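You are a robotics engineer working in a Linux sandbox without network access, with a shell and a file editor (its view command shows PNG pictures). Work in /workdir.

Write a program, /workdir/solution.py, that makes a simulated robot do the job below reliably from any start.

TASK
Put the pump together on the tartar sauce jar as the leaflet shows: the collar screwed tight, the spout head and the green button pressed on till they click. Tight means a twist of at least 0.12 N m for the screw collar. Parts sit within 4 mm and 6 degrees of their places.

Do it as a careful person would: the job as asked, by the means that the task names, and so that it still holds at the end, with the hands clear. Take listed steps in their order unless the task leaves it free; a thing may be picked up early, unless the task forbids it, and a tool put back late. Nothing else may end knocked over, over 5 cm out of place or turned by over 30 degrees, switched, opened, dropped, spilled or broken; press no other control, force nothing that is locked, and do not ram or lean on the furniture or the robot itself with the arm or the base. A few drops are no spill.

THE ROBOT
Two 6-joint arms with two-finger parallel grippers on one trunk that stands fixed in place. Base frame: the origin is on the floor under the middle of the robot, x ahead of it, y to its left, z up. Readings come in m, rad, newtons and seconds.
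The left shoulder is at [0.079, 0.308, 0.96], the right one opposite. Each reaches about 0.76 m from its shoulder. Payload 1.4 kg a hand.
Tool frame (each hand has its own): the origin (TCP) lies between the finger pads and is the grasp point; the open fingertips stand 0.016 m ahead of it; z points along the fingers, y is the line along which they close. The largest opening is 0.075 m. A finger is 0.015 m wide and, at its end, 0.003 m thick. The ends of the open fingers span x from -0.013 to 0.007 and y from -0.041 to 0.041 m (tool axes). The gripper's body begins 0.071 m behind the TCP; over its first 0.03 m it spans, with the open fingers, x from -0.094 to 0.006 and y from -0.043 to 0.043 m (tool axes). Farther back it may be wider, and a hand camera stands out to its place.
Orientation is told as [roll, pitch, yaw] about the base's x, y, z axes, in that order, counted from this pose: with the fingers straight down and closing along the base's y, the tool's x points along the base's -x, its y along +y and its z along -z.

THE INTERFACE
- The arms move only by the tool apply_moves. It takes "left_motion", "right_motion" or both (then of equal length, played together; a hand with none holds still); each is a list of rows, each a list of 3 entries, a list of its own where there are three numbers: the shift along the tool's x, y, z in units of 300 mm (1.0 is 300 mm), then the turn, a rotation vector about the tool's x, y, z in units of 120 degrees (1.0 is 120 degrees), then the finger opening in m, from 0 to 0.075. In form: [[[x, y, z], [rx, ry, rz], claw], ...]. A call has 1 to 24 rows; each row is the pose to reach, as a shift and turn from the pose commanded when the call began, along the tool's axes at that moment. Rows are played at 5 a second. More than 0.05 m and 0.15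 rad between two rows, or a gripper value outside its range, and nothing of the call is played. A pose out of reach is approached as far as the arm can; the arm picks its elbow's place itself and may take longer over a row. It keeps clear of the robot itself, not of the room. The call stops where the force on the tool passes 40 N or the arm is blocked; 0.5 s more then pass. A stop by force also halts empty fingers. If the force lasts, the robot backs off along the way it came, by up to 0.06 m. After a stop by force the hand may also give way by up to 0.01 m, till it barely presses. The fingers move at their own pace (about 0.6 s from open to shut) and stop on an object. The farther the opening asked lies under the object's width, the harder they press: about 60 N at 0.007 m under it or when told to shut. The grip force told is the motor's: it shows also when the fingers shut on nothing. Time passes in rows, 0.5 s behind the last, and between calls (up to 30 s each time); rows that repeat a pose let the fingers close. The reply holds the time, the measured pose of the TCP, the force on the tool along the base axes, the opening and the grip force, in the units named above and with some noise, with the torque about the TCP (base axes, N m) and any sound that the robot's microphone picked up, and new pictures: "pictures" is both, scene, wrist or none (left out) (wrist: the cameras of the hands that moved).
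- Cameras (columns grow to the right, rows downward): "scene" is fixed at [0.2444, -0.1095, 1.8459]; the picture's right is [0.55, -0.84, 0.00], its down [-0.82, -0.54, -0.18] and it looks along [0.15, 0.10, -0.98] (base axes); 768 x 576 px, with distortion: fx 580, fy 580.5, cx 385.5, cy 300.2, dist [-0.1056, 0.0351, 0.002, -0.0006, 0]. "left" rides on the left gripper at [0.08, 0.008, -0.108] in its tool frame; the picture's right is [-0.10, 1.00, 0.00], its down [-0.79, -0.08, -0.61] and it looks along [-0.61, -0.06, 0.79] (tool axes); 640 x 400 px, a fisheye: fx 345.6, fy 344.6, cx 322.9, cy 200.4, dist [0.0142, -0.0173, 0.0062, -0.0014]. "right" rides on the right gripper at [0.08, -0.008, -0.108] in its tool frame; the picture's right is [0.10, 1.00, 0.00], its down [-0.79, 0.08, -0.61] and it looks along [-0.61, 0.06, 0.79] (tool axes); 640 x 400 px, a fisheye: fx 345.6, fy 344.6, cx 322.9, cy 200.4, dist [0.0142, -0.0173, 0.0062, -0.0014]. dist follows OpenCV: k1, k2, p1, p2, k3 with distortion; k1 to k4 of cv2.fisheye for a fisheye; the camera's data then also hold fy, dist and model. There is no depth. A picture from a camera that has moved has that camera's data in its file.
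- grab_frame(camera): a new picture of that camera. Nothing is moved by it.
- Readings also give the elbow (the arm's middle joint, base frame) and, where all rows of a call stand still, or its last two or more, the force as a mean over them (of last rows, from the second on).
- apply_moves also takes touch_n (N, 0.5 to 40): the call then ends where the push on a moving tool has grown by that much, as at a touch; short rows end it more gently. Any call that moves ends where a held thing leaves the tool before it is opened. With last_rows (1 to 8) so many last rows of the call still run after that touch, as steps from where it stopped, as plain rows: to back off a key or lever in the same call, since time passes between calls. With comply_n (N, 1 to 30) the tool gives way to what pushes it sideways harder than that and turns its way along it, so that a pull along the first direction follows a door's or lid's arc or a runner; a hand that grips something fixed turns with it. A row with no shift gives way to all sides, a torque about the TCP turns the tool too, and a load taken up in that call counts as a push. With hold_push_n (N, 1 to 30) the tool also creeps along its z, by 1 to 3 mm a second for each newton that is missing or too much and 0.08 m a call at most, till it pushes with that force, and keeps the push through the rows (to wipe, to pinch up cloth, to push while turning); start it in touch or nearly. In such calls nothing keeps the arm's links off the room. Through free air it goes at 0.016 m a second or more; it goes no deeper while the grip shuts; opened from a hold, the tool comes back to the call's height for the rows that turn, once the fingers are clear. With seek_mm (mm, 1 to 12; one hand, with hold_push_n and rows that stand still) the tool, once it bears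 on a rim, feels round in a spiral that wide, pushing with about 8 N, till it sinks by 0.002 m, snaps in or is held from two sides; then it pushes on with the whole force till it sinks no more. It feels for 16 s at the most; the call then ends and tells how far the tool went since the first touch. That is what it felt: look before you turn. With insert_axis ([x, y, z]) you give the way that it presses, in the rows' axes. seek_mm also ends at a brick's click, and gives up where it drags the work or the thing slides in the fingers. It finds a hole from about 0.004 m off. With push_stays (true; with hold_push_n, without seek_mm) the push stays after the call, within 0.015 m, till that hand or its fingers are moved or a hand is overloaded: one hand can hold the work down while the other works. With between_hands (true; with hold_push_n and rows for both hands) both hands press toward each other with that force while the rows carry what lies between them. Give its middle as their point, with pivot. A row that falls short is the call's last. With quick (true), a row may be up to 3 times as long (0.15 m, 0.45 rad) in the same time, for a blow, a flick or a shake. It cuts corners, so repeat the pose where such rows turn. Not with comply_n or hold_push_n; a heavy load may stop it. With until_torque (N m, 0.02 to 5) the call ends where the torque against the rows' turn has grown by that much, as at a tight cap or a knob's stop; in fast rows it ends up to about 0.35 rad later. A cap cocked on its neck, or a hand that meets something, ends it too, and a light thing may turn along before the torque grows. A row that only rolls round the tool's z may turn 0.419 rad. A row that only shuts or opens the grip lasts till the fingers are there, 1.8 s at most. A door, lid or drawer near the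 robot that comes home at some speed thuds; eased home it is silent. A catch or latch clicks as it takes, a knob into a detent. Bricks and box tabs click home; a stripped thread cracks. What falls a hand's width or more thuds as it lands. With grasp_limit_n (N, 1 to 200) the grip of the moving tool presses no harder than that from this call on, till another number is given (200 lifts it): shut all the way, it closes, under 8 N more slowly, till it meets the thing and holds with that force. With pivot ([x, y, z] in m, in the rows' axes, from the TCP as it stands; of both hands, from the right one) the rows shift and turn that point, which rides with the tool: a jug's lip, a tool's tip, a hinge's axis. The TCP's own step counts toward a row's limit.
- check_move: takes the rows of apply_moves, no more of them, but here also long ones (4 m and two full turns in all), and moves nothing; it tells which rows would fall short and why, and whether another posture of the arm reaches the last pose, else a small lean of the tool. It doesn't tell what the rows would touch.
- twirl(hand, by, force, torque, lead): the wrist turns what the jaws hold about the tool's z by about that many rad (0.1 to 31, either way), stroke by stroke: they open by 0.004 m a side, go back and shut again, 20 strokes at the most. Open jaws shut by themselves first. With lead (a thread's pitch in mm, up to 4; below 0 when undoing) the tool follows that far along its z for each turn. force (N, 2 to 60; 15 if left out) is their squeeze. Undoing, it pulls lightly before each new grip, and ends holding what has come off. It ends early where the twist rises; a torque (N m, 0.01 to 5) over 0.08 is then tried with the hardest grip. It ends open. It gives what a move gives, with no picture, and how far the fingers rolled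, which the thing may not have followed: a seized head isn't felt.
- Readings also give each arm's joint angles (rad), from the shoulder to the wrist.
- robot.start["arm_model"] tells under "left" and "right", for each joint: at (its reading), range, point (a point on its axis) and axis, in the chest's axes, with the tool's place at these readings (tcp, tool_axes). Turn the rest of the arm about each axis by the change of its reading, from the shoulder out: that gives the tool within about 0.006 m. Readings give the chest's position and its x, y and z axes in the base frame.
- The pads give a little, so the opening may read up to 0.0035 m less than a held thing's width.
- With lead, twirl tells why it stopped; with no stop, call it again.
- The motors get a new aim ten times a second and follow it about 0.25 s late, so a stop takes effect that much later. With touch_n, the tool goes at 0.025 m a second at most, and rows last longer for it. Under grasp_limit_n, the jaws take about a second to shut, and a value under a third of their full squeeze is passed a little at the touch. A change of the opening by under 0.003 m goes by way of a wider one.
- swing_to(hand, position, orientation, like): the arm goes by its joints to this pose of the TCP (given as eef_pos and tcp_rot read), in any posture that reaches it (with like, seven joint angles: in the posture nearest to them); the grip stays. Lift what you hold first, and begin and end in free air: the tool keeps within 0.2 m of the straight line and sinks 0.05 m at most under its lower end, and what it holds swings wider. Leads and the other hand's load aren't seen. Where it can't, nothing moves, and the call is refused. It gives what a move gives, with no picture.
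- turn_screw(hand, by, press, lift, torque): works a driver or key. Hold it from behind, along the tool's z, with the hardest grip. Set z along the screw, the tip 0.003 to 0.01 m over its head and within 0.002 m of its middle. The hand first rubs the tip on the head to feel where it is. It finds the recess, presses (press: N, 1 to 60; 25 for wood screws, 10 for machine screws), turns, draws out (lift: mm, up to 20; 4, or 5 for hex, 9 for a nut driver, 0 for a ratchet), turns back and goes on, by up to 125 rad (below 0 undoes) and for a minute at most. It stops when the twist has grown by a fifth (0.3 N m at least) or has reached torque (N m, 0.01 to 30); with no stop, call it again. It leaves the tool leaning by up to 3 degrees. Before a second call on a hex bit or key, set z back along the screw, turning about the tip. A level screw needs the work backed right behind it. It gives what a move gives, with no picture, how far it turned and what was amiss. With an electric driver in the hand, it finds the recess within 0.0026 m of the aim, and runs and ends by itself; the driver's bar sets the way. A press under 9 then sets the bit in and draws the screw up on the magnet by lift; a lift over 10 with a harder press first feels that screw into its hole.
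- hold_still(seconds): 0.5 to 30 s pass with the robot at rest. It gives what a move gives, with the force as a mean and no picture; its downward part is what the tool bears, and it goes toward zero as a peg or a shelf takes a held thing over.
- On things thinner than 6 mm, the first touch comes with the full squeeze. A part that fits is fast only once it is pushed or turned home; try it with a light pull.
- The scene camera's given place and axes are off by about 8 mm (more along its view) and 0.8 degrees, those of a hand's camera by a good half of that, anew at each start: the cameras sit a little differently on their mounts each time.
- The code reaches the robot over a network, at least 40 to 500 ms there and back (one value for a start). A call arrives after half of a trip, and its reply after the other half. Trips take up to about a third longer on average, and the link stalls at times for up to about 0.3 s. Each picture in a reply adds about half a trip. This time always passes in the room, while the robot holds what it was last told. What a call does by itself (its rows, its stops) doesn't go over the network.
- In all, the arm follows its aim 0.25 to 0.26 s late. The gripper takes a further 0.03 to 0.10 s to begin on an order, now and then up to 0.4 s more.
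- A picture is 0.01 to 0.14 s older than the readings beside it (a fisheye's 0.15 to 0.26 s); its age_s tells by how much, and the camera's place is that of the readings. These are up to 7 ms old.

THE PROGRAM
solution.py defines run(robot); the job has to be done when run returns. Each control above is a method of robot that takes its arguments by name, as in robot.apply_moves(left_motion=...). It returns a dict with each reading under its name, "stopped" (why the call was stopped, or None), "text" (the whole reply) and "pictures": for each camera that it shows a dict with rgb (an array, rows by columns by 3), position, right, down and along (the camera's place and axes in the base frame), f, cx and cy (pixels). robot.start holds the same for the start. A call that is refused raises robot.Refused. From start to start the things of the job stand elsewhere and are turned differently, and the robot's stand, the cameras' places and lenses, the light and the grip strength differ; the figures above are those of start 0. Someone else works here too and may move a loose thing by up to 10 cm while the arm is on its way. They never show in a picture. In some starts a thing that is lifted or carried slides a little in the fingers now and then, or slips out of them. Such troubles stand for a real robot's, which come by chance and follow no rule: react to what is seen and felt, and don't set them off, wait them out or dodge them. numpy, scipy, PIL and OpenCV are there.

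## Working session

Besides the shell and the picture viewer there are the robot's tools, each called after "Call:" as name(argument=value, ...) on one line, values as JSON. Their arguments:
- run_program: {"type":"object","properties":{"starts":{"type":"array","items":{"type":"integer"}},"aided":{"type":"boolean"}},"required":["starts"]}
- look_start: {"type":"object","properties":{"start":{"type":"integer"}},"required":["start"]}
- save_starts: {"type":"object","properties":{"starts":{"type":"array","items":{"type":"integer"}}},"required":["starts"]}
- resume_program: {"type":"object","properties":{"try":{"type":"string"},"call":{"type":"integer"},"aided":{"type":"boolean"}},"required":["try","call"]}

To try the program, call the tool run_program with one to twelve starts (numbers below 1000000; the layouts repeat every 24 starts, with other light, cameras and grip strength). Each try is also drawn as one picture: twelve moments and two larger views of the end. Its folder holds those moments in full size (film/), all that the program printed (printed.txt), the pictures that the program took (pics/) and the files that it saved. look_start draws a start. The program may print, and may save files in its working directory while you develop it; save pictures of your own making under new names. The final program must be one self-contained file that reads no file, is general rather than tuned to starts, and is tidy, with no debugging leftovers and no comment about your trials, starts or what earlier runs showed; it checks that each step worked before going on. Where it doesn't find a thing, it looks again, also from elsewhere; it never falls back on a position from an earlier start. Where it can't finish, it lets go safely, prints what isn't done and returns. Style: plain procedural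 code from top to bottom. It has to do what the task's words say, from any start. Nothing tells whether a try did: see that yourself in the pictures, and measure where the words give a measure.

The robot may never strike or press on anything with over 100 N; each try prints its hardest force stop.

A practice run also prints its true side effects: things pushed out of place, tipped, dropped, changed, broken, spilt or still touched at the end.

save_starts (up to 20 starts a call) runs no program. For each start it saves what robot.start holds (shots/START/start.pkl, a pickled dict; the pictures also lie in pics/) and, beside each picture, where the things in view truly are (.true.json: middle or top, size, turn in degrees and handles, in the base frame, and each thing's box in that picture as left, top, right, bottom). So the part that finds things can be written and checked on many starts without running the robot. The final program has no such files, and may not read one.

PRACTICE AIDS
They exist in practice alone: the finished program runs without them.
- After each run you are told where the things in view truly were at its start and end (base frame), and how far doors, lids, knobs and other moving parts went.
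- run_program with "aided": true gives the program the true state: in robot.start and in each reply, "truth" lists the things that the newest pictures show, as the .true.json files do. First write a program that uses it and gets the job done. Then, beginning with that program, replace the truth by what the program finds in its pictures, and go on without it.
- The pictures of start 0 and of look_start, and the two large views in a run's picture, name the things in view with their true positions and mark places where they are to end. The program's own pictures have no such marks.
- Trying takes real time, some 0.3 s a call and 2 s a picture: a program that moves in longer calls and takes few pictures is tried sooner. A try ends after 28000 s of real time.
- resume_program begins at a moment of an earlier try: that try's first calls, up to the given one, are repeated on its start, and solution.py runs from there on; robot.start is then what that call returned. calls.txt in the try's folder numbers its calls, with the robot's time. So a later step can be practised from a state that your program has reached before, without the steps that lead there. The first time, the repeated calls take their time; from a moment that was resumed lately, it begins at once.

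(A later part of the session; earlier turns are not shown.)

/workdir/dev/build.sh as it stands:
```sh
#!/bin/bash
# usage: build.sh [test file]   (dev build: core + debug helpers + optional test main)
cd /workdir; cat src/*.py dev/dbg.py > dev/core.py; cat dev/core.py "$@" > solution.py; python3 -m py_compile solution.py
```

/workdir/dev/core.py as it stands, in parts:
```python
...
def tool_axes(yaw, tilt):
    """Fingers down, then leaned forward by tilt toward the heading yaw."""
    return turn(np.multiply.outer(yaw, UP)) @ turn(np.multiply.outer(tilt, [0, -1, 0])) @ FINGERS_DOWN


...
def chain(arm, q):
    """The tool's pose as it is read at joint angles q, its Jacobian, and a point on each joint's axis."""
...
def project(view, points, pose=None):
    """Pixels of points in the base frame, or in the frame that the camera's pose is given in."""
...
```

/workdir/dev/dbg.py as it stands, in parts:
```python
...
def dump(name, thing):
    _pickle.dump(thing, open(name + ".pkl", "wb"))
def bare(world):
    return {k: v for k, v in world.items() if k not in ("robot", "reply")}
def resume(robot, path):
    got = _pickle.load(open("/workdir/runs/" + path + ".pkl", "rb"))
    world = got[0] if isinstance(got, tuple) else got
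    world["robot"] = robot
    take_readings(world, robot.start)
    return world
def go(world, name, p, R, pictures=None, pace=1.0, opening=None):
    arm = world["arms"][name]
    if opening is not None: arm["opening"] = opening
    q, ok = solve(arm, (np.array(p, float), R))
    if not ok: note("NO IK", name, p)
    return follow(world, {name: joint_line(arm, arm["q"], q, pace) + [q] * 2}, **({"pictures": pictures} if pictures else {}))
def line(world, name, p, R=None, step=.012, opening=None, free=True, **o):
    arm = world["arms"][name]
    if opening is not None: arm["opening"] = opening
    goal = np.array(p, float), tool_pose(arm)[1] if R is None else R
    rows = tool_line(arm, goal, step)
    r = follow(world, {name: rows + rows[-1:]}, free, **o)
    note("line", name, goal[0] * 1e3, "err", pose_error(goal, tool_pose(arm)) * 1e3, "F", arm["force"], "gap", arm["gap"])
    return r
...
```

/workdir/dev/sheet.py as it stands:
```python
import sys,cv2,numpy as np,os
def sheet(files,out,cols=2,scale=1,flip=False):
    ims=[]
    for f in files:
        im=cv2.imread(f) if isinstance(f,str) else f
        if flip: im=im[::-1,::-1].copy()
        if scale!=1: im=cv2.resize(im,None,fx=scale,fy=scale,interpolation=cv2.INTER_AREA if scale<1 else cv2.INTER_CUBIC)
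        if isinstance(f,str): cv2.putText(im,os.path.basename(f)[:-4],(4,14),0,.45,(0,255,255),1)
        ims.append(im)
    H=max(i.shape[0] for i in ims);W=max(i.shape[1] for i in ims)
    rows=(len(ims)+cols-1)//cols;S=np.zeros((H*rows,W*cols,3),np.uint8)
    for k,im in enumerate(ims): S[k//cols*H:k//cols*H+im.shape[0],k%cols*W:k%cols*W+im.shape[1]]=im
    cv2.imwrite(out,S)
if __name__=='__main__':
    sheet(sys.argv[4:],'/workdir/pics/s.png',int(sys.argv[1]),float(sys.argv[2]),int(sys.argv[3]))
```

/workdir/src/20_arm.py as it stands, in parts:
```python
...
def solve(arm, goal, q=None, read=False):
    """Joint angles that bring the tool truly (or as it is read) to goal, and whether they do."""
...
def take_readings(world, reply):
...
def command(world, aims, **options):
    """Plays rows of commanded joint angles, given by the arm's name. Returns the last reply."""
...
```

```bash
cd /workdir && cat runs/007_start1/notes.txt; ls runs/007_start1/pics | grep png | tail -25 | tr '\n' ' '; python3 -c "
import pickle,numpy as np
np.set_printoptions(suppress=True,precision=1,linewidth=200)
L=pickle.load(open('runs/007_start1/ramp.pkl','rb'))
for a,q,f in L[::1]: print(round(a[1]*1e3),q*1e3)
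"
```

```text
line right [600. -88. 890.] err [ 1.04 -0.09  0.98  2.34 -3.24  0.82] F [-4.3 -1.2 -0.8] gap 0.0298
line right [600. -88. 853.] err [  1.58  -1.14   9.23   7.35 -16.87  -0.23] F [ 6.3  3.1 -0.3] gap 0.0298
gap 0.0028 [3.7 3.1 0.4] 52.5 [{'name': 'steel sauce jar', 'centre': [0.619, -0.033, 0.802], 'size': [0.128, 0.128, 0.125], 'yaw': 179.0, 'tilt': 0, 'foot_top_z': [0.74, 0.865]}]
0.01 [ -1.7    4.26  -9.93  20.23 -21.07 -21.12] [11.7  6.2 -1.6] [([0.619, -0.033, 0.803], 179.0, 0)]
0.02 [ -4.39   3.42  -9.04  21.86 -48.84 -14.72] [12.5  5.1 -0.5] [([0.617, -0.033, 0.804], 179.0, 1)]
0.03 [ -8.33   3.49  -8.12  25.54 -75.67 -12.08] [13.   5.7 -0.4] [([0.615, -0.033, 0.806], 179.0, 3)]
0.045 [-23.75  -1.99  -8.53  11.13 -63.29 -18.21] [12.8  5.1 -4.1] [([0.599, -0.041, 0.805], 179.0, 2)]
0.06 [-35.19  -5.81  -8.49  10.58 -68.78 -30.34] [11.7  4.4 -5.2] [([0.589, -0.045, 0.805], 178.0, 2)]
0.08 [-57.75 -11.16  -8.92   8.66 -55.82 -47.9 ] [11.6  3.1 -4. ] [([0.567, -0.051, 0.804], 177.0, 1)]
0.1 [-78.49 -13.22  -9.42   8.07 -48.77 -63.44] [10.2  1.9 -5.4] [([0.546, -0.054, 0.803], 176.0, 1)]
0.12 [-96.22 -13.7   -9.     7.9  -49.66 -77.97] [11.   1.6 -5.2] [([0.529, -0.055, 0.804], 176.0, 1)]
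line right [ 504.95 -104.46  902.77] err [-1.58 -0.75 -7.82 -8.02 16.33 -3.59] F [ 0.4  0.2 -1.7] gap 0.0301
016_scene.png 020_right.png 022_right.png 025_right.png 027_right.png 030_right.png 128_right.png 130_right.png 131_right.png 131_scene.png 132_right.png 133_right.png 134_right.png 135_right.png 136_right.png 138_right.png 139_right.png 140_right.png 143_right.png 143_scene.png 0 [-2.9  0.2 -3.6  3.4 -2.1 -0.9]
2 [-2.6  0.1 -3.3  3.3 -2.  -0.6]
4 [-0.4  2.2 -6.3  6.1 -0.  -0.4]
6 [ 0.9 -0.  10.5  1.5  0.2 -0.1]
8 [ 1.1 -0.6 11.9  0.7  0.2  0.1]
10 [ 1.6 -0.8 15.8  0.   0.2 -0.4]
12 [ 1.8 -1.6 19.4 -0.7  0.3  0.8]
14 [ 1.2 -0.7 17.8  3.9  0.3 -0.8]
16 [ 1.1 -0.  17.1  3.9  0.4  1.1]
18 [ 3.4  0.3 16.1  7.5  4.4  0.4]
20 [ 3.   0.5 16.   9.5  3.6  2.9]
22 [ 3.3  0.1 26.1  8.7  3.9  5.2]
24 [ 3.3  2.2 23.8 15.8  3.8  3.2]
26 [ 4.7  1.2 26.  14.6  9.9  4.6]
28 [ 4.7  1.9 25.2 14.7  9.9  4.7]
30 [ 5.5  9.1 23.6 21.2 10.2 10.4]
32 [10.3  9.3 27.5 19.1 13.3 12.3]
34 [10.4  7.4 30.4 16.  13.3 12.3]
32 [10.7  9.1 28.2 18.5 13.3 12.6]
30 [10.9 10.2 26.3 24.3 13.3 12.9]
28 [10.8 10.7 25.5 24.6 13.3 12.7]
26 [10.6 10.2 26.7 23.9 13.3 12.5]
24 [ 9.2  9.6 27.  19.3 12.3 12.2]
22 [ 8.9 11.7 23.8 22.4 12.3 11.8]
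20 [ 8.3 12.  23.3 22.6 12.3 11.2]
18 [ 9.1 10.1 26.2 19.6 12.3 12.1]
16 [ 8.9  9.2 27.  14.7 12.3 11.8]
14 [ 8.2 10.7 25.  13.2 12.2 11.1]
12 [ 5.7 11.5 23.2 14.2 10.2 10.6]
10 [ 6.  10.8 24.8 13.3 10.3 12.9]
8 [ 5.7  9.2 25.3 10.3 10.2 10.7]
6 [ 5.5  9.9  4.6 11.4 10.1 11.4]
4 [4.7 8.8 4.4 9.7 9.  9.7]
2 [ 4.7 11.   0.   9.8  9.9  8.6]
0 [ 4.7 10.2  1.6  7.1  9.9  8.6]
-2 [4.  7.5 5.6 3.8 9.7 5.9]
-4 [2.  8.9 3.  4.  3.6 5. ]
-6 [1.9 9.5 1.7 4.7 5.5 3.9]
-8 [2.5 9.5 0.8 0.6 5.5 4.5]
-10 [-0.4  7.4  3.6 -2.1  0.  -1.4]
-12 [ -0.3   8.6 -11.2  -1.4   0.7  -2.3]
-14 [ -0.2   9.4 -14.3  -0.1   1.8  -1.2]
-16 [ -0.7   7.9 -14.1  -2.8   1.8  -0.6]
-18 [ -3.1   6.2 -12.3  -4.8  -3.8  -6.1]
-20 [ -3.    6.4 -12.3  -7.9  -4.8  -6. ]
-22 [ -3.5   2.5 -15.  -11.3  -5.1  -6.5]
-24 [ -5.5   0.6 -11.8 -13.5  -8.1  -6.4]
-26 [ -6.3  -3.6 -10.3 -15.8  -8.6  -9.2]
-28 [ -6.8  -4.  -18.1 -14.6  -8.8  -9.7]
-30 [ -7.1  -4.3 -19.  -16.3  -9.2 -12. ]
-28 [ -7.3  -2.9 -22.7 -14.1  -9.5 -14.1]
-26 [ -7.4  -2.8 -23.3 -13.6  -9.2 -12.2]
-24 [ -7.2  -4.4 -20.7 -18.6  -9.3 -12. ]
-22 [ -7.   -4.9 -19.9 -18.9  -9.3 -11.8]
-20 [ -7.1  -5.7 -18.4 -19.5  -9.3 -11.9]
-18 [ -6.2  -5.8 -18.3 -17.6  -9.4 -13. ]
-16 [ -5.5  -6.6 -15.4 -14.6  -9.2 -12.4]
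-14 [ -4.4  -5.3 -17.6 -11.9  -7.  -11.2]
-12 [ -4.1  -6.1 -16.6 -12.1  -7.1 -11.9]
-10 [ -4.4  -3.6 -21.2  -4.9  -6.8 -11.3]
-8 [ -5.   -4.  -18.5  -5.2  -8.8 -11.9]
-6 [ -5.   -4.6 -15.3  -7.7  -8.8 -11.9]
-4 [ -3.   -3.7 -13.8  -5.2  -6.7 -11.9]
-2 [-2.3 -5.3  7.7 -7.2 -6.  -9.3]
0 [-1.6 -4.   6.  -5.8 -5.8 -7.6]
2 [-1.4 -5.1  8.3 -7.  -5.7 -6.4]
4 [-1.2 -3.   8.3 -5.1 -5.6 -6.2]
6 [-1.2 -1.1  6.2  2.1 -6.2 -4.2]
8 [-1.1 -1.5  6.4  2.2 -6.2 -4.1]
10 [-0.1  0.4  3.9  4.8 -0.  -2.1]
12 [-0.2 -2.6  9.   0.5  0.1 -0.3]
14 [-0.2 -2.   8.5  4.5  0.2 -0.3]
16 [ 0.1 -2.8 14.7  3.1  0.2  0.1]
18 [ 3.4 -2.2 14.2  3.9  5.3  0.4]
20 [ 2.8 -1.9 17.4 12.4  3.7  4.7]
22 [ 2.5 -1.6 17.1 13.5  3.7  4.5]
24 [ 3.7  4.3 16.9 18.6  9.9  5.7]
26 [ 4.3  5.4 18.7 19.7  9.9  4.2]
28 [ 4.5  4.2 21.7 18.  10.1  8.5]
30 [ 6.7  4.8 20.7 19.3 11.1  8.6]
```

```bash
cd /workdir && python3 dev/sheet.py 2 1.4 1 runs/007_start1/pics/0{22,25,27,30}_right.png; cat runs/007_start1/pics/030_right.json; sed -n 30,34p runs/007_start1/calls.txt
```

```text
{"position": [0.5382, -0.2148, 0.9626], "right": [-0.3223, 0.9413, -0.0996], "down": [-0.1316, 0.0597, 0.9896], "along": [0.9375, 0.3321, 0.1046], "f": 345.6, "cx": 322.9, "cy": 200.4, "fy": 344.6, "dist": [0.0142, -0.0173, 0.0062, -0.0014], "model": "fisheye", "age_s": 0.178}30 86.6 s apply_moves
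31 87.7 s apply_moves
32 88.8 s apply_moves
33 89.9 s apply_moves
34 91.0 s apply_moves
```

View /workdir/pics/s.png

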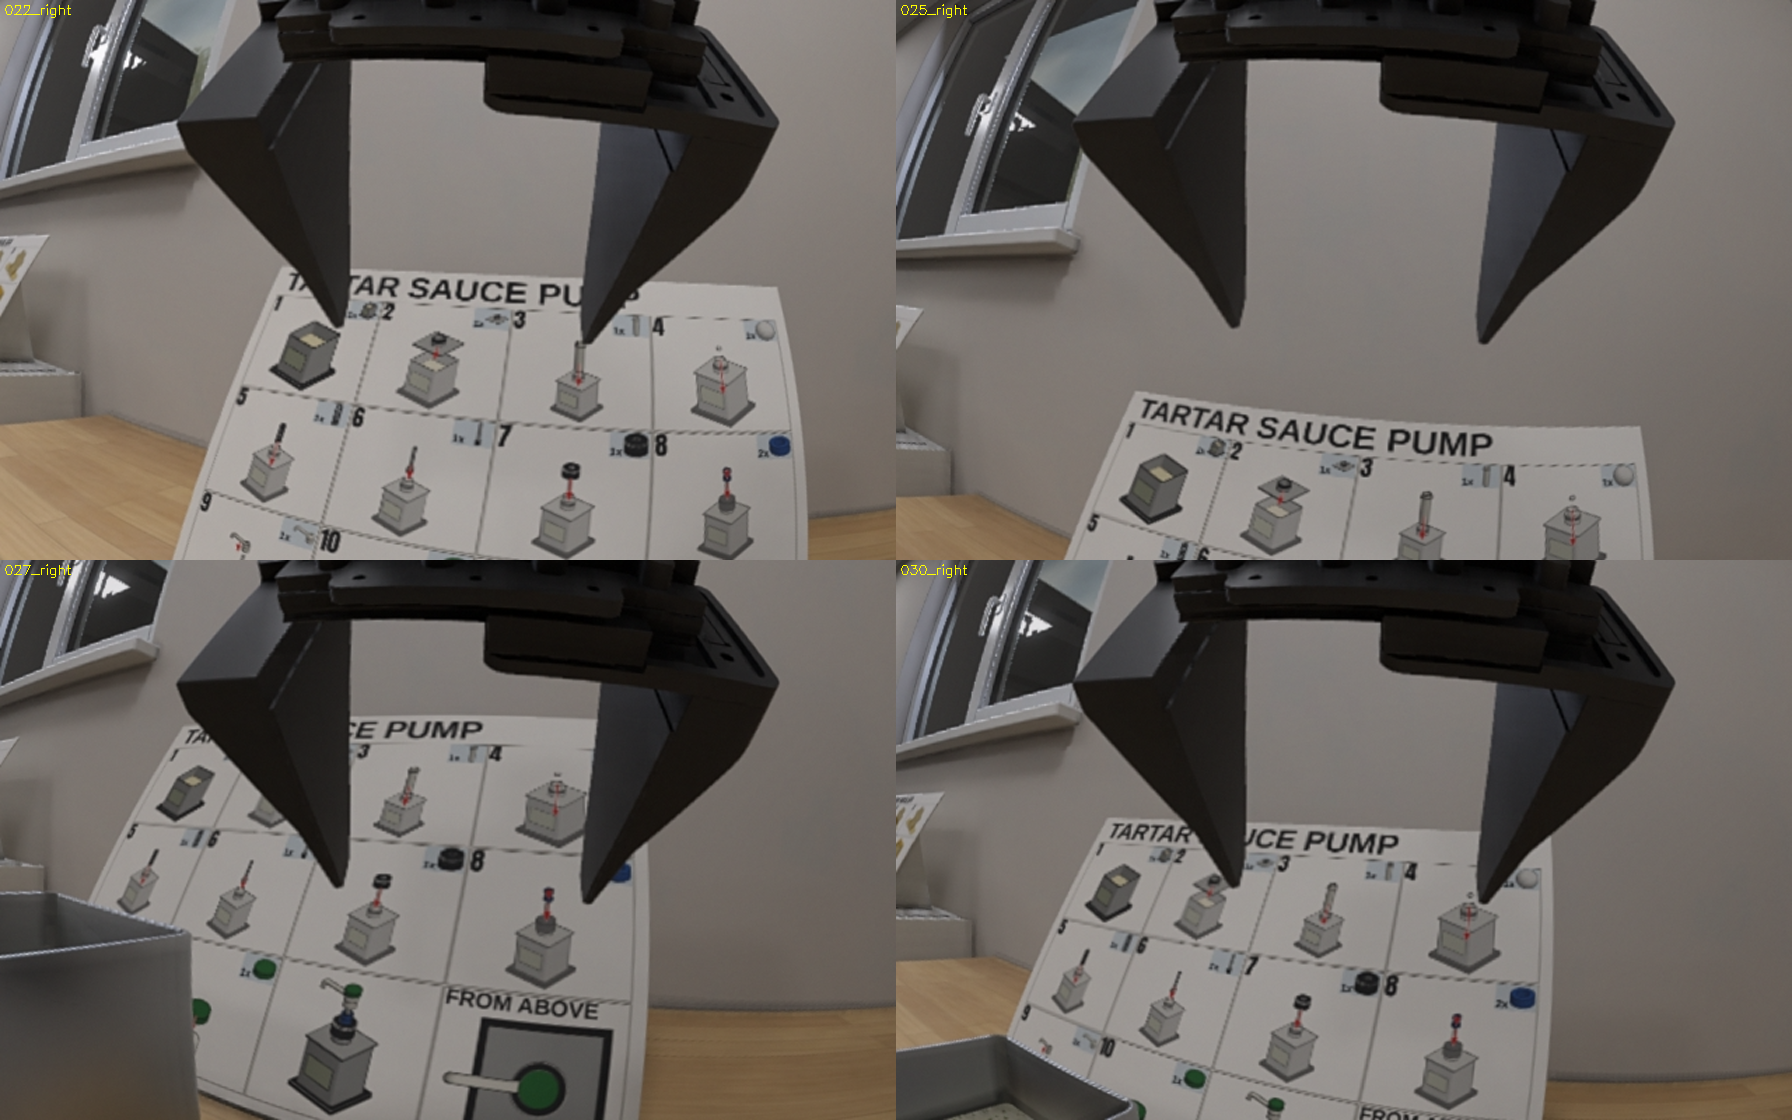

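```bash
cd /workdir && cat > dev/leaf.py <<'E'
import cv2,numpy as np,pickle,json,glob,sys
sys.path.insert(0,'dev')
from core import *
from sheet import sheet
im=cv2.imread('runs/007_start1/pics/027_right.png')[::-1,::-1]
a=cv2.resize(im[250:400,120:470],None,fx=4,fy=4,interpolation=cv2.INTER_CUBIC)
tiles=[]
for s in range(24):
    st=pickle.load(open(f'shots/{s}/start.pkl','rb'))
    v=dict(st['pictures']['scene']); v['pose']=(np.array(v['position']),np.array([v['right'],v['down'],v['along']]).T)
    T=json.load(open(f'shots/{s}/pics/000_scene.true.json'))
    T=T if isinstance(T,list) else T.get('things',T)
    lf=[t for t in T if 'leaflet' in t['name']]
    y0=lf[0]['centre'][1] if lf else 0
    u,w=np.meshgrid(np.linspace(.24,-.24,350),np.linspace(.3,-.03,200))
    P=np.stack([.73+w*.62,y0+u,.74+w*.8],-1)
    tiles.append(cv2.remap(v['rgb'][...,::-1],project(v,P).astype(np.float32),None,cv2.INTER_CUBIC))
sheet(tiles,'pics/t.png',4)
cv2.imwrite('pics/s.png',a)
E
python3 dev/leaf.py
```

```text
(no output)
```

View /workdir/pics/s.png

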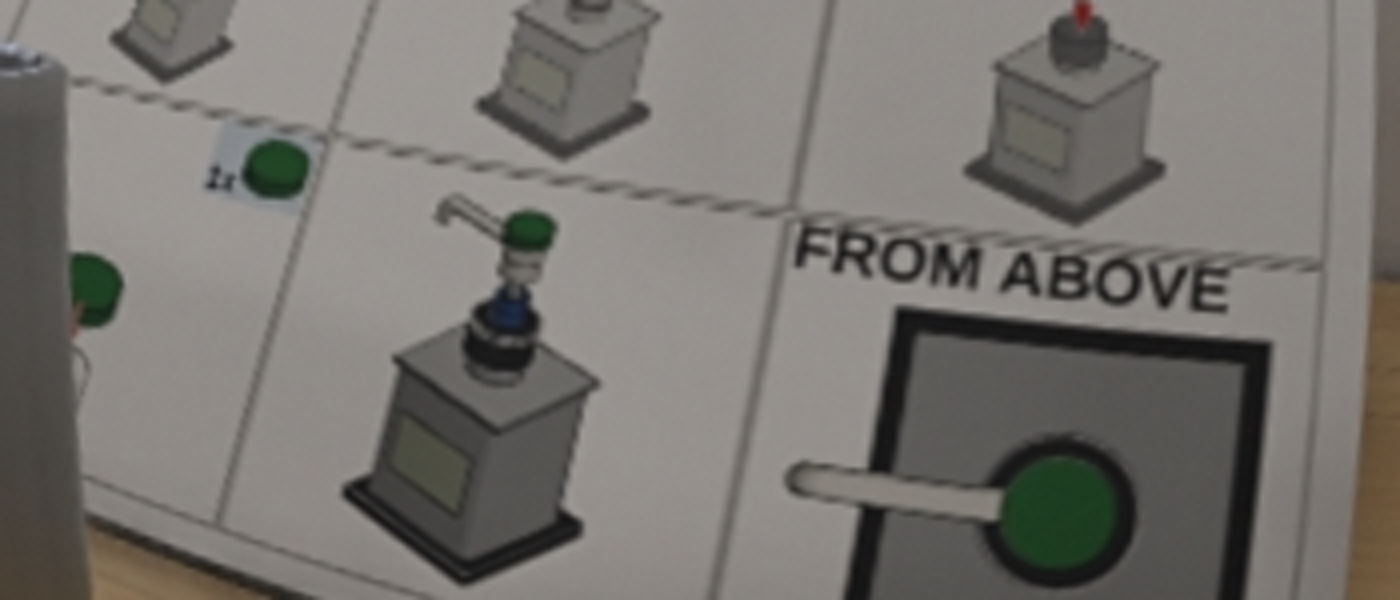

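View /workdir/pics/t.png

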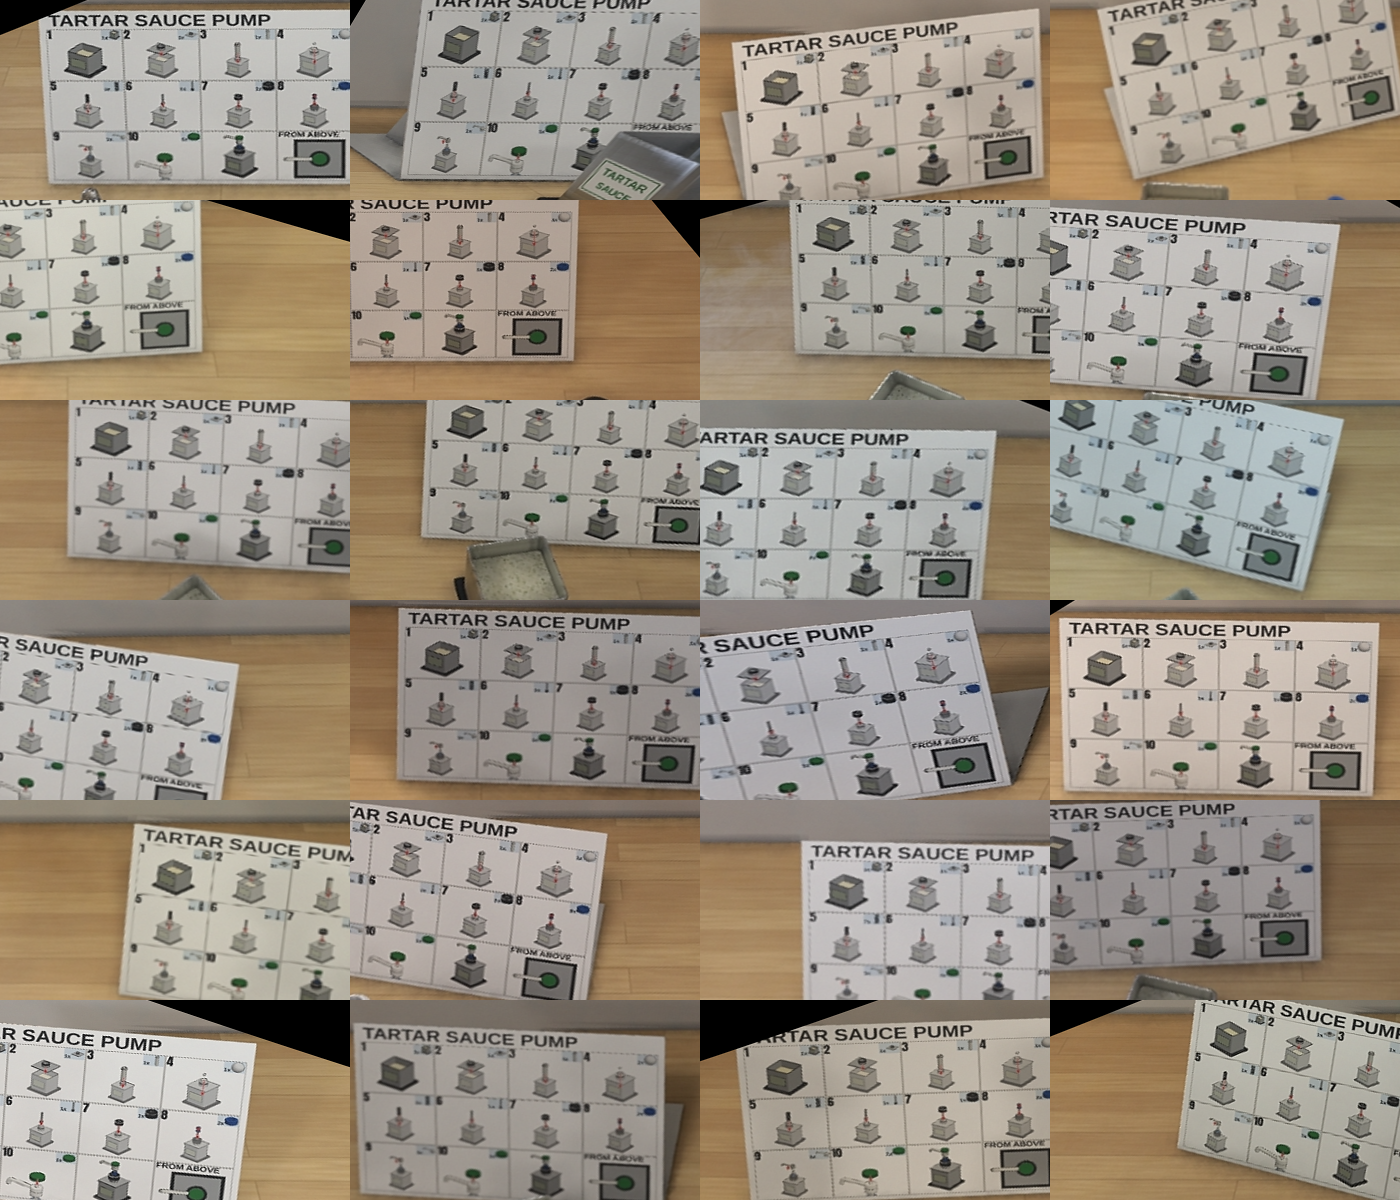

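```bash
cd /workdir && cat > dev/t_e2.py <<'E'
def run(robot):
    world = resume(robot, "006_start1/survey")
    L, R = world["arms"]["left"], world["arms"]["right"]
    ax = {"right": tool_axes(.67, .15), "left": tool_axes(-.5, .15)}
    P = {"right": np.array([.40, -.13, .95]), "left": np.array([.42, .2, .96])}
    go(world, "right", P["right"], ax["right"]); go(world, "left", P["left"], ax["left"])
    log = []
    def rec(tag): log.append((tag, {n: (a["aim"].copy(), a["q"].copy(), np.array(world["reply"][n + "_eef_pos"])) for n, a in world["arms"].items()}))
    def Q(n, d): return solve(world["arms"][n], (P[n] + d, ax[n]))[0]
    rng = np.random.default_rng(0)
    def both(f): command(world, {n: f(n) for n in P})
    rec("hold")
    for k in range(5):
        take_readings(world, robot.hold_still(seconds=.5)); rec("hold")
    band = np.array([.007, .02, .015, .015, .012, .011])
    for mode in ("step", "ramp", "joint", "osc", "osc2"):
        for k in range(8):
            d = rng.normal(size=3) * .001
            if mode == "step": both(lambda n: [Q(n, d + [0, 0, .03])] * 3 + [Q(n, d)] * 3)
            if mode == "ramp": both(lambda n: [Q(n, d + [0, 0, .03])] * 3 + [Q(n, d + [0, 0, z]) for z in (.024, .018, .012, .006, 0, 0, 0)])
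            if mode == "joint": both(lambda n: [Q(n, d) - 2.2 * band] * 3 + [Q(n, d)] * 3)
            if mode == "osc": both(lambda n: [Q(n, d * 2) + band * s for s in (2, 2, -1.8, -1.8, 1.5, 1.5, -1.25, -1.25, 1, 1, -.75, -.75, .5, .5, 0, 0)])
            if mode == "osc2": both(lambda n: [Q(n, d * 2) + band * s for s in (3, -3, 3, -3, 2.6, -2.4, 2.2, -2, 1.8, -1.6, 1.4, -1.2, 1, -.7, .3, 0, 0)])
            rec(mode)
            if k < 2:
                take_readings(world, robot.hold_still(seconds=1)); rec(mode + "+")
    dump("fine", (bare(world), log))
E
dev/build.sh dev/t_e2.py
```

```text
(no output)
```

Call:
resume_program(try="006_start1", call=11)

```text
start 1: the program crashed; ended at 142 s after 38 calls; force stops 0; side effects: none; picture: runs/008_start1/film.png
truly, at the start (base frame, m): steel sauce jar middle [0.619, -0.034, 0.802], turned 178.0 degrees; square jar lid middle [0.554, 0.259, 0.765], turned 32.0 degrees; pump barrel middle [0.346, 0.106, 0.807], turned 129.0 degrees; valve ball middle [0.311, -0.202, 0.747], turned -91.0 degrees; pump spring middle [0.348, -0.116, 0.775], turned 145.0 degrees; pump plunger middle [0.575, -0.21, 0.8], turned -90.0 degrees; portion ring middle [0.329, -0.015, 0.745], turned 140.0 degrees; portion ring middle [0.332, -0.258, 0.745], turned -150.0 degrees; screw collar middle [0.429, -0.332, 0.763], turned 10.0 degrees; spout head middle [0.439, -0.451, 0.758], turned 13.0 degrees; push button middle [0.51, -0.14, 0.748], turned 172.0 degrees; grey spout board middle [0.495, -0.275, 0.75], turned -90.0 degrees; grey pump board middle [0.525, 0.225, 0.755], turned -95.0 degrees
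truly, at the end (base frame, m): steel sauce jar middle [0.619, -0.034, 0.802], turned 178.0 degrees; square jar lid middle [0.554, 0.259, 0.765], turned 32.0 degrees; pump barrel middle [0.346, 0.106, 0.807], turned 129.0 degrees; valve ball middle [0.311, -0.202, 0.747], turned -91.0 degrees; pump spring middle [0.348, -0.116, 0.775], turned 145.0 degrees; pump plunger middle [0.575, -0.21, 0.8], turned -90.0 degrees; portion ring middle [0.329, -0.015, 0.745], turned 140.0 degrees; portion ring middle [0.332, -0.258, 0.745], turned -150.0 degrees; screw collar middle [0.429, -0.332, 0.763], turned 10.0 degrees; spout head middle [0.439, -0.451, 0.758], turned 13.0 degrees; push button middle [0.51, -0.14, 0.748], turned 172.0 degrees; grey pump board middle [0.525, 0.225, 0.755], turned -95.0 degrees; grey spout board middle [0.495, -0.275, 0.75], turned -90.0 degrees
Traceback (most recent call last):
  File "solution.py", line 589, in run
    if mode == "osc": both(lambda n: [Q(n, d * 2) + band * s for s in (2, 2, -1.8, -1.8, 1.5, 1.5, -1.25, -1.25, 1, 1, -.75, -.75, .5, .5, 0, 0)])
                      ~~~~^^^^^^^^^^^^^^^^^^^^^^^^^^^^^^^^^^^^^^^^^^^^^^^^^^^^^^^^^^^^^^^^^^^^^^^^^^^^^^^^^^^^^^^^^^^^^^^^^^^^^^^^^^^^^^^^^^^^^^^^
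  File "solution.py", line 578, in both
    def both(f): command(world, {n: f(n) for n in P})
                 ~~~~~~~^^^^^^^^^^^^^^^^^^^^^^^^^^^^^
  File "solution.py", line 185, in command
    reply = world["robot"].apply_moves(**request)
Refused: row 3 steps farther than a row can; nothing moved
```

```bash
cd /workdir/dev && cat > fine.py <<'E'
from core import *
import pickle,sys
w,L=pickle.load(open(sys.argv[1],'rb'))
np.set_printoptions(precision=1)
for tag,d in L:
    print(tag.ljust(6),*[f"{(d[n][1]-d[n][0])*1e3} {(d[n][2]-chain(w['arms'][n],d[n][0])[0][0])*1e3}".ljust(58) for n in ('left','right')])
E
python3 fine.py ../runs/008_start1/fine.pkl
```

```text
Traceback (most recent call last):
  File "/workdir/dev/fine.py", line 3, in <module>
    w,L=pickle.load(open(sys.argv[1],'rb'))
                    ~~~~^^^^^^^^^^^^^^^^^^
FileNotFoundError: [Errno 2] No such file or directory: '../runs/008_start1/fine.pkl'
```

```bash
cd /workdir && sed -i 's/def both(f): command(world, {n: f(n) for n in P})/def both(f): command(world, {n: f(n) for n in P}, quick=mode.startswith("osc"))/; s/band = np.array(\[.007, .02, .015,/band = np.array([.007, .02, -.015,/' dev/t_e2.py && dev/build.sh dev/t_e2.py
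```

```text
(no output)
```

Call:
resume_program(try="006_start1", call=11)

```text
start 1: the program ran to its end; ended at 219 s after 57 calls; force stops 0; side effects: none; picture: runs/009_start1/film.png
truly, at the start (base frame, m): steel sauce jar middle [0.619, -0.034, 0.802], turned 178.0 degrees; square jar lid middle [0.554, 0.259, 0.765], turned 32.0 degrees; pump barrel middle [0.346, 0.106, 0.807], turned 129.0 degrees; valve ball middle [0.311, -0.202, 0.747], turned -91.0 degrees; pump spring middle [0.348, -0.116, 0.775], turned 145.0 degrees; pump plunger middle [0.575, -0.21, 0.8], turned -90.0 degrees; portion ring middle [0.329, -0.015, 0.745], turned 140.0 degrees; portion ring middle [0.332, -0.258, 0.745], turned -150.0 degrees; screw collar middle [0.429, -0.332, 0.763], turned 10.0 degrees; spout head middle [0.439, -0.451, 0.758], turned 13.0 degrees; push button middle [0.51, -0.14, 0.748], turned 172.0 degrees; grey spout board middle [0.495, -0.275, 0.75], turned -90.0 degrees; grey pump board middle [0.525, 0.225, 0.755], turned -95.0 degrees
truly, at the end (base frame, m): steel sauce jar middle [0.619, -0.034, 0.802], turned 178.0 degrees; square jar lid middle [0.554, 0.259, 0.765], turned 32.0 degrees; pump barrel middle [0.346, 0.106, 0.807], turned 129.0 degrees; valve ball middle [0.311, -0.202, 0.747], turned -91.0 degrees; pump spring middle [0.348, -0.116, 0.775], turned 145.0 degrees; pump plunger middle [0.575, -0.21, 0.8], turned -90.0 degrees; portion ring middle [0.329, -0.015, 0.745], turned 140.0 degrees; portion ring middle [0.332, -0.258, 0.745], turned -150.0 degrees; screw collar middle [0.429, -0.332, 0.763], turned 10.0 degrees; spout head middle [0.439, -0.451, 0.758], turned 13.0 degrees; push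 button middle [0.51, -0.14, 0.748], turned 172.0 degrees; grey pump board middle [0.525, 0.225, 0.755], turned -95.0 degrees; grey spout board middle [0.495, -0.275, 0.75], turned -90.0 degrees
```

```bash
cd /workdir/dev && python3 fine.py ../runs/009_start1/fine.pkl
```

```text
hold   [ -4.3 -23.1  19.1   9.1 -10.8 -12.1] [-6.3  2.2  3.6]     [  2.1  -9.6   0.1  18.6 -10.5  -6.3] [-4.9  0.   3.6]    
hold   [ -4.1 -22.6  17.9   9.7 -10.7 -11.9] [-6.2  2.1  3.7]     [  2.2  -9.   -0.7  18.9 -10.4  -6.2] [-4.8  0.1  3.6]    
hold   [ -4.3 -24.2  20.2   7.1 -11.1 -12.1] [-6.1  2.1  3.7]     [  1.9 -10.6   1.2  16.6 -10.9  -6.5] [-4.7  0.1  3.7]    
hold   [ -4.4 -23.8  19.2   7.7 -11.1 -12.1] [-6.   2.1  3.8]     [  2.  -10.1   0.4  16.9 -10.9  -6.4] [-4.6  0.2  3.7]    
hold   [ -4.2 -23.3  18.5   7.9 -11.1 -12. ] [-5.9  2.   3.8]     [  1.9  -9.7  -0.5  17.5 -10.9  -6.5] [-4.5  0.2  3.8]    
hold   [ -4.3 -22.9  17.9   8.1 -11.1 -12. ] [-5.8  2.   3.8]     [ 2.8 -9.6 -0.7 17.  -8.8 -5.6] [-4.4  0.3  3.8]          
step   [-1.5 -3.3 -3.1 10.5 -2.9 -4.8] [-1.6  0.8  2. ]           [  1.7   8.8 -14.2  17.9  -0.8   1.3] [-1.2  0.3  0.4]    
step+  [-1.6 -2.9 -3.3 10.2 -2.9 -4.9] [-1.5  0.8  1.9]           [  1.4   8.9 -14.5  18.   -0.9   0.9] [-1.1  0.2  0.4]    
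step   [ -1.2  -1.7 -14.1  17.9  -3.2  -4.5] [-0.9  0.4  4.2]     [ 2.4  1.7 12.4  5.4 -0.2  1.8] [-4.4 -1.1 -3.6]          
step+  [ -0.9  -1.6 -13.9  17.5  -3.1  -4.2] [-0.9  0.3  4.1]     [ 2.3  2.1 11.8  5.6 -0.2  1.7] [-4.3 -1.1 -3.6]          
step   [ -0.8  -3.9 -14.   21.8  -2.4  -1.1] [-1.9  0.5  4.9]     [ 0.4 -6.9  9.6  1.6 -0.8  0.2] [-2.5 -1.   0.2]          
step   [ -2.5   4.3 -25.6  25.3  -3.1  -5.8] [0.2 0.7 4.9]        [ 0.2  6.2  4.3  3.9 -0.6 -0.3] [-2.  -0.8 -3.3]          
step   [-2.   5.4  3.9 10.1 -4.6 -5.6] [-3.2  1.2 -2.8]           [-1.1  4.1  8.5  8.2 -1.4 -1.8] [-3.6 -2.1 -3.5]          
step   [ -0.6  -0.7 -11.8  19.8  -4.6  -6. ] [-2.   0.3  3.3]     [-0.1 -0.8  9.   2.3 -1.5 -0.4] [-2.6 -1.1 -1.9]          
step   [  4.3  -2.6 -13.2  19.6  -2.4  -1.1] [-2.1 -1.4  4.3]     [-2.  -7.2 -4.6  8.8 -0.7 -1.8] [-0.5 -1.1  3.8]          
step   [ 1.2 -9.5 -3.4 13.1 -4.4 -4.1] [-2.6 -0.3  4.3]           [ 1.5 -7.2  2.5  6.  -1.5  0.5] [-2.2 -0.1  2. ]          
ramp   [ 3.1 -5.5 -6.8  9.  -1.5 -1.1] [-0.9 -1.1  3.7]           [  0.6  -6.  -15.6  12.2   0.3   0.9] [0.7 0.6 6.1]       
ramp+  [ 2.2 -5.2 -6.5  8.7 -3.6 -1.9] [-0.9 -1.1  3.5]           [  0.7  -6.4 -14.6  11.7   0.3   1.1] [0.6 0.6 6. ]       
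ramp   [-0.8  0.1 -9.3 11.3 -3.1 -4.1] [-0.5  0.1  2.3]           [ -0.1   1.1 -17.8  12.6  -0.7   0.1] [1.1 0.6 4.1]       
ramp+  [-0.8  0.  -8.5 10.5 -3.1 -4.1] [-0.5  0.1  2.1]           [  0.    0.7 -16.8  12.1  -0.6   0.2] [1.  0.6 4. ]       
ramp   [ -1.7   2.6 -11.2  10.7  -3.3  -4.9] [0.2 0.3 1.9]        [-0.9  1.  -4.6  7.  -1.2 -1. ] [-0.4 -0.4  0.8]          
ramp   [  0.4  -3.9 -11.8  15.7  -3.3  -2.8] [-1.1 -0.3  4.4]     [  0.7  -5.5 -10.    9.6  -1.3  -1. ] [-0.   0.5  4.5]    
ramp   [ -0.8   0.8 -19.2  18.5  -3.4  -4. ] [ 0.1 -0.1  4.6]     [ 1.3 -1.3 -7.2  8.6 -0.8 -0.7] [-0.6  0.4  2.3]          
ramp   [-1.9 -8.1 -5.3  8.2 -2.4 -4.9] [-0.6  0.7  4.2]           [ 3.9 -5.8 -6.1  6.8 -0.3  4. ] [-0.9  1.5  3.7]          
ramp   [  1.3  -4.3 -13.3  12.4  -2.6   0.2] [-0.1 -0.9  4.9]     [ 2.6 -8.2 -5.1 11.2 -0.1  0.7] [-1.8  0.3  4.3]          
ramp   [  0.3   2.7 -14.   15.2  -2.4  -1.1] [-0.5 -0.3  2.6]     [  0.1  -4.8 -14.1  10.7   0.   -2.6] [0.8 0.3 5.3]       
joint  [-3.9 -9.9  9.7 -6.9 -9.6 -8.9] [-0.5  0.4  1.1]           [ -3.4 -12.7  15.3  -8.4 -10.  -10. ] [-1.3 -0.7  0.8]    
joint+ [-4.  -9.5  8.7 -6.3 -9.6 -8.9] [-0.4  0.4  1.2]           [ -3.3 -12.2  14.1  -7.8 -10.   -9.9] [-1.2 -0.6  0.9]    
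joint  [ -8.3 -17.1  20.5 -12.8  -8.2 -11.2] [-1.1  2.6  0.9]     [ -3.4 -15.9  14.1  -7.1 -10.3  -8. ] [-1.4 -0.6  2.2]    
joint+ [ -7.9 -16.5  19.3 -12.1  -8.2 -10.8] [-1.   2.4  1. ]     [ -3.2 -15.7  13.8  -7.  -10.3  -7.7] [-1.4 -0.5  2.2]    
joint  [ -6.9 -16.4  11.4  -8.5  -7.7  -9.7] [-0.1  1.8  2.9]     [ -4.7 -19.   18.7  -8.6 -10.9 -11.2] [-1.8 -1.4  2.1]    
joint  [ -4.8 -21.   16.5  -9.2  -6.6  -9.5] [-1.3  1.5  3.3]     [ -4.3 -19.9  17.8  -6.7 -10.6  -8.8] [-2.1 -1.3  2.7]    
joint  [ -1.7 -18.2  10.5  -6.3  -4.7  -4.5] [-1.   0.3  3.8]     [ -5.6 -16.4  17.5 -11.9 -10.9  -8.1] [-0.8 -1.1  1.5]    
joint  [ -0.2 -15.   15.6 -12.   -7.9  -7. ] [-1.  -0.7  1.4]     [ -7.6 -18.3  19.8 -17.4 -11.1  -8.8] [ 0.3 -1.5  1.6]    
joint  [  1.4 -22.4  24.4 -20.3  -9.8 -10.2] [-1.3 -1.4  1.8]     [ -5.8 -21.4  21.3 -13.4 -12.7  -9.2] [-1.3 -1.2  2.4]    
joint  [ -2.8 -14.5  20.7 -16.6  -8.6 -12.6] [-0.8  0.4 -0.1]     [ -5.7 -20.9  23.6 -15.5 -11.3  -8.1] [-1.3 -1.4  1.6]    
osc    [ 4.8  1.2 -0.8  2.7  3.4  4.4] [-0.9 -1.2 -0.2]           [ 1.2 -2.2 15.  -0.3 -0.9  0.7] [-3.5 -1.1 -2.9]          
osc+   [ 4.5  1.1 -0.6  2.6  3.4  4.1] [-0.9 -1.1 -0.2]           [ 1.1 -1.9 14.1  0.3 -0.9  0.6] [-3.4 -1.1 -2.8]          
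osc    [ 2.4 -1.9 18.  -7.8  2.   2.8] [-2.6  0.1 -3.8]           [ 2.3  2.8 -2.4  3.6  4.3  0.2] [-0.4  0.  -0.4]          
osc+   [ 2.3 -1.5 17.1 -7.2  2.   2.8] [-2.5  0.1 -3.7]           [ 2.2  3.2 -2.9  3.8  4.3  0.1] [-0.3  0.  -0.4]          
osc    [ 1.4  5.4  0.9 -0.1  1.4  2. ] [-0.3 -0.3 -2.1]           [ 1.6  5.   7.7 -1.2  3.2  2.2] [-1.6 -0.6 -3.7]          
osc    [ 0.5  1.2 14.2 -6.9  0.7  1. ] [-1.8  0.4 -4. ]           [ 0.2  2.9 -4.   4.2  3.8 -1.8] [ 0.2 -0.6 -0. ]          
osc    [-1.3 -0.1 11.5 -3.1  1.6  0.3] [-1.8  1.3 -2.8]           [ 0.3  4.7  4.5 -0.   4.4 -0. ] [-0.7 -1.1 -2.8]          
osc    [ 2.5 -0.4  9.7 -0.6 -0.4 -0. ] [-2.3 -0.3 -2.2]           [-2.   5.3  1.3  3.2  2.3 -1.3] [-0.5 -1.6 -2.2]          
osc    [-1.3  6.5 -4.4  4.5 -0.8  0.2] [ 0.   0.4 -1.2]           [ 2.5  4.6  2.4 -2.3  1.4  0.4] [-0.4  0.6 -2.3]          
osc    [ 0.1  5.2 -5.2  6.7 -0.5  1.6] [-0.4 -0.1 -0.5]           [3.  2.  4.5 1.  3.1 0.8] [-1.5 -0.  -1.8]                
osc2   [ 0.4  1.1  8.5 -0.8 -0.4 -0.1] [-1.8  0.3 -2.5]           [-1.4  3.3  4.7  2.1  0.3 -1.7] [-1.3 -1.4 -2.3]          
osc2+  [ 0.2 -0.9 10.9 -3.2 -0.7 -0.2] [-1.8  0.3 -2.4]           [-1.6  2.3  5.8  0.2 -0.2 -1.8] [-1.1 -1.3 -2.2]          
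osc2   [ 1.6  4.3  5.7 -1.4 -0.2  1.1] [-1.2 -0.4 -2.9]           [ 1.  -2.4 10.4 -3.4  1.9 -3.1] [-1.5 -0.8 -1.7]          
osc2+  [ 1.6  4.7  5.1 -1.2 -0.3  1.1] [-1.1 -0.4 -2.9]           [ 1.1 -1.9  9.2 -2.7  1.9 -3. ] [-1.4 -0.7 -1.6]          
osc2   [ 2.1  3.9  1.7 -1.4  3.1  0.7] [-0.2 -0.3 -1.8]           [ 2.9  3.6 -3.7  2.9  1.   0.8] [-0.3  0.9 -0.4]          
osc2   [ 0.2  0.4  8.7 -2.5  0.6  1.7] [-1.4  0.4 -2.3]           [ 2.   3.5  7.7 -1.6  2.4 -0.3] [-1.6 -0.4 -3.2]          
osc2   [ 0.5  0.2  4.2  2.   1.1 -0.9] [-1.4  0.5 -1.1]           [1.4 6.5 0.2 2.8 2.9 3.1] [-0.8 -0.2 -2.4]                
osc2   [ 1.8  1.8  5.7 -2.5  3.6  3.4] [-0.8 -0.  -2.1]           [-0.3  3.2  4.3 -4.5  0.5 -2.4] [ 0.2 -0.3 -2.2]          
osc2   [ 2.3 -0.5 -0.   0.1  0.4  1.1] [-0.3 -0.8  0.2]           [ 1.9  2.7  4.1  2.8  2.4 -0.4] [-1.7 -0.5 -2. ]          
osc2   [ 5.4  4.3 -4.2  0.9  3.   4.1] [ 0.3 -1.9 -0.5]           [ 1.4 -2.2 11.3  0.5  2.6  1. ] [-2.6 -1.2 -2. ]          
```

```bash
cd /workdir/dev && cat > lay.py <<'E'
import json,glob,numpy as np
def layout(s):
    out={}
    for k in (s,s+24):
        for f in sorted(glob.glob(f'/workdir/shots/{k}/pics/000_*.true.json')):
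            T=json.load(open(f)); T=T if isinstance(T,list) else T.get('things',T)
            for t in T:
                out.setdefault((t['name'],tuple(np.round(t['centre'],2)) if 'ring' in t['name'].split() else 0),t)
    return list(out.values())
short={'steel sauce jar':'J','square jar lid':'L','pump barrel':'B','valve ball':'o','pump spring':'S','pump plunger':'P','portion ring':'r','screw collar':'C','spout head':'H','push button':'G','grey pump board':'pb','grey spout board':'sb'}
if __name__=='__main__':
    import cv2
    from sheet import sheet
    ims=[]
    for s in range(24):
        im=np.full((210,400,3),235,np.uint8)
        px=lambda p:(int(200-p[1]*360),int(210-(p[0]-.2)*360))
        for side in (-1,1):
            for r in (.45,.6): cv2.circle(im,px((.06,.3*side)),int(r*360),(200,200,200),1)
        for t in sorted(layout(s),key=lambda t:-t['size'][0]):
            n=short.get(t['name'])
            if not n: continue
            a=np.radians(t['yaw']);R=np.array([[np.cos(a),-np.sin(a)],[np.sin(a),np.cos(a)]])
            col={'pb':(170,170,170),'sb':(170,170,170),'J':(0,0,0),'L':(110,110,110),'r':(255,60,0),'G':(0,150,0),'o':(0,0,255)}.get(n,(120,0,120))
            if n in('pb','sb','J','L','H'):
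                P=np.array([px(t['centre'][:2]+R@(np.array(c)*t['size'][:2]/2)) for c in((-1,-1),(1,-1),(1,1),(-1,1))]);cv2.polylines(im,[P],True,col,1)
                if n=='J': cv2.line(im,px(t['centre']),px(t['centre'][:2]+R@[-.09,0]),col,1)
            else: cv2.circle(im,px(t['centre']),max(2,int(t['size'][0]*180)),col,1)
            if n not in('pb','sb','J'): cv2.putText(im,n+(str(t['tilt']) if t['tilt']>4 else ''),(px(t['centre'])[0]+5,px(t['centre'])[1]),0,.38,col,1)
        cv2.putText(im,str(s),(3,14),0,.5,(0,0,200),1);cv2.rectangle(im,(0,0),(399,209),(0,0,0))
        ims.append(im)
    sheet(ims,'/workdir/pics/s.png',4)
E
python3 lay.py
```

```text
(no output)
```

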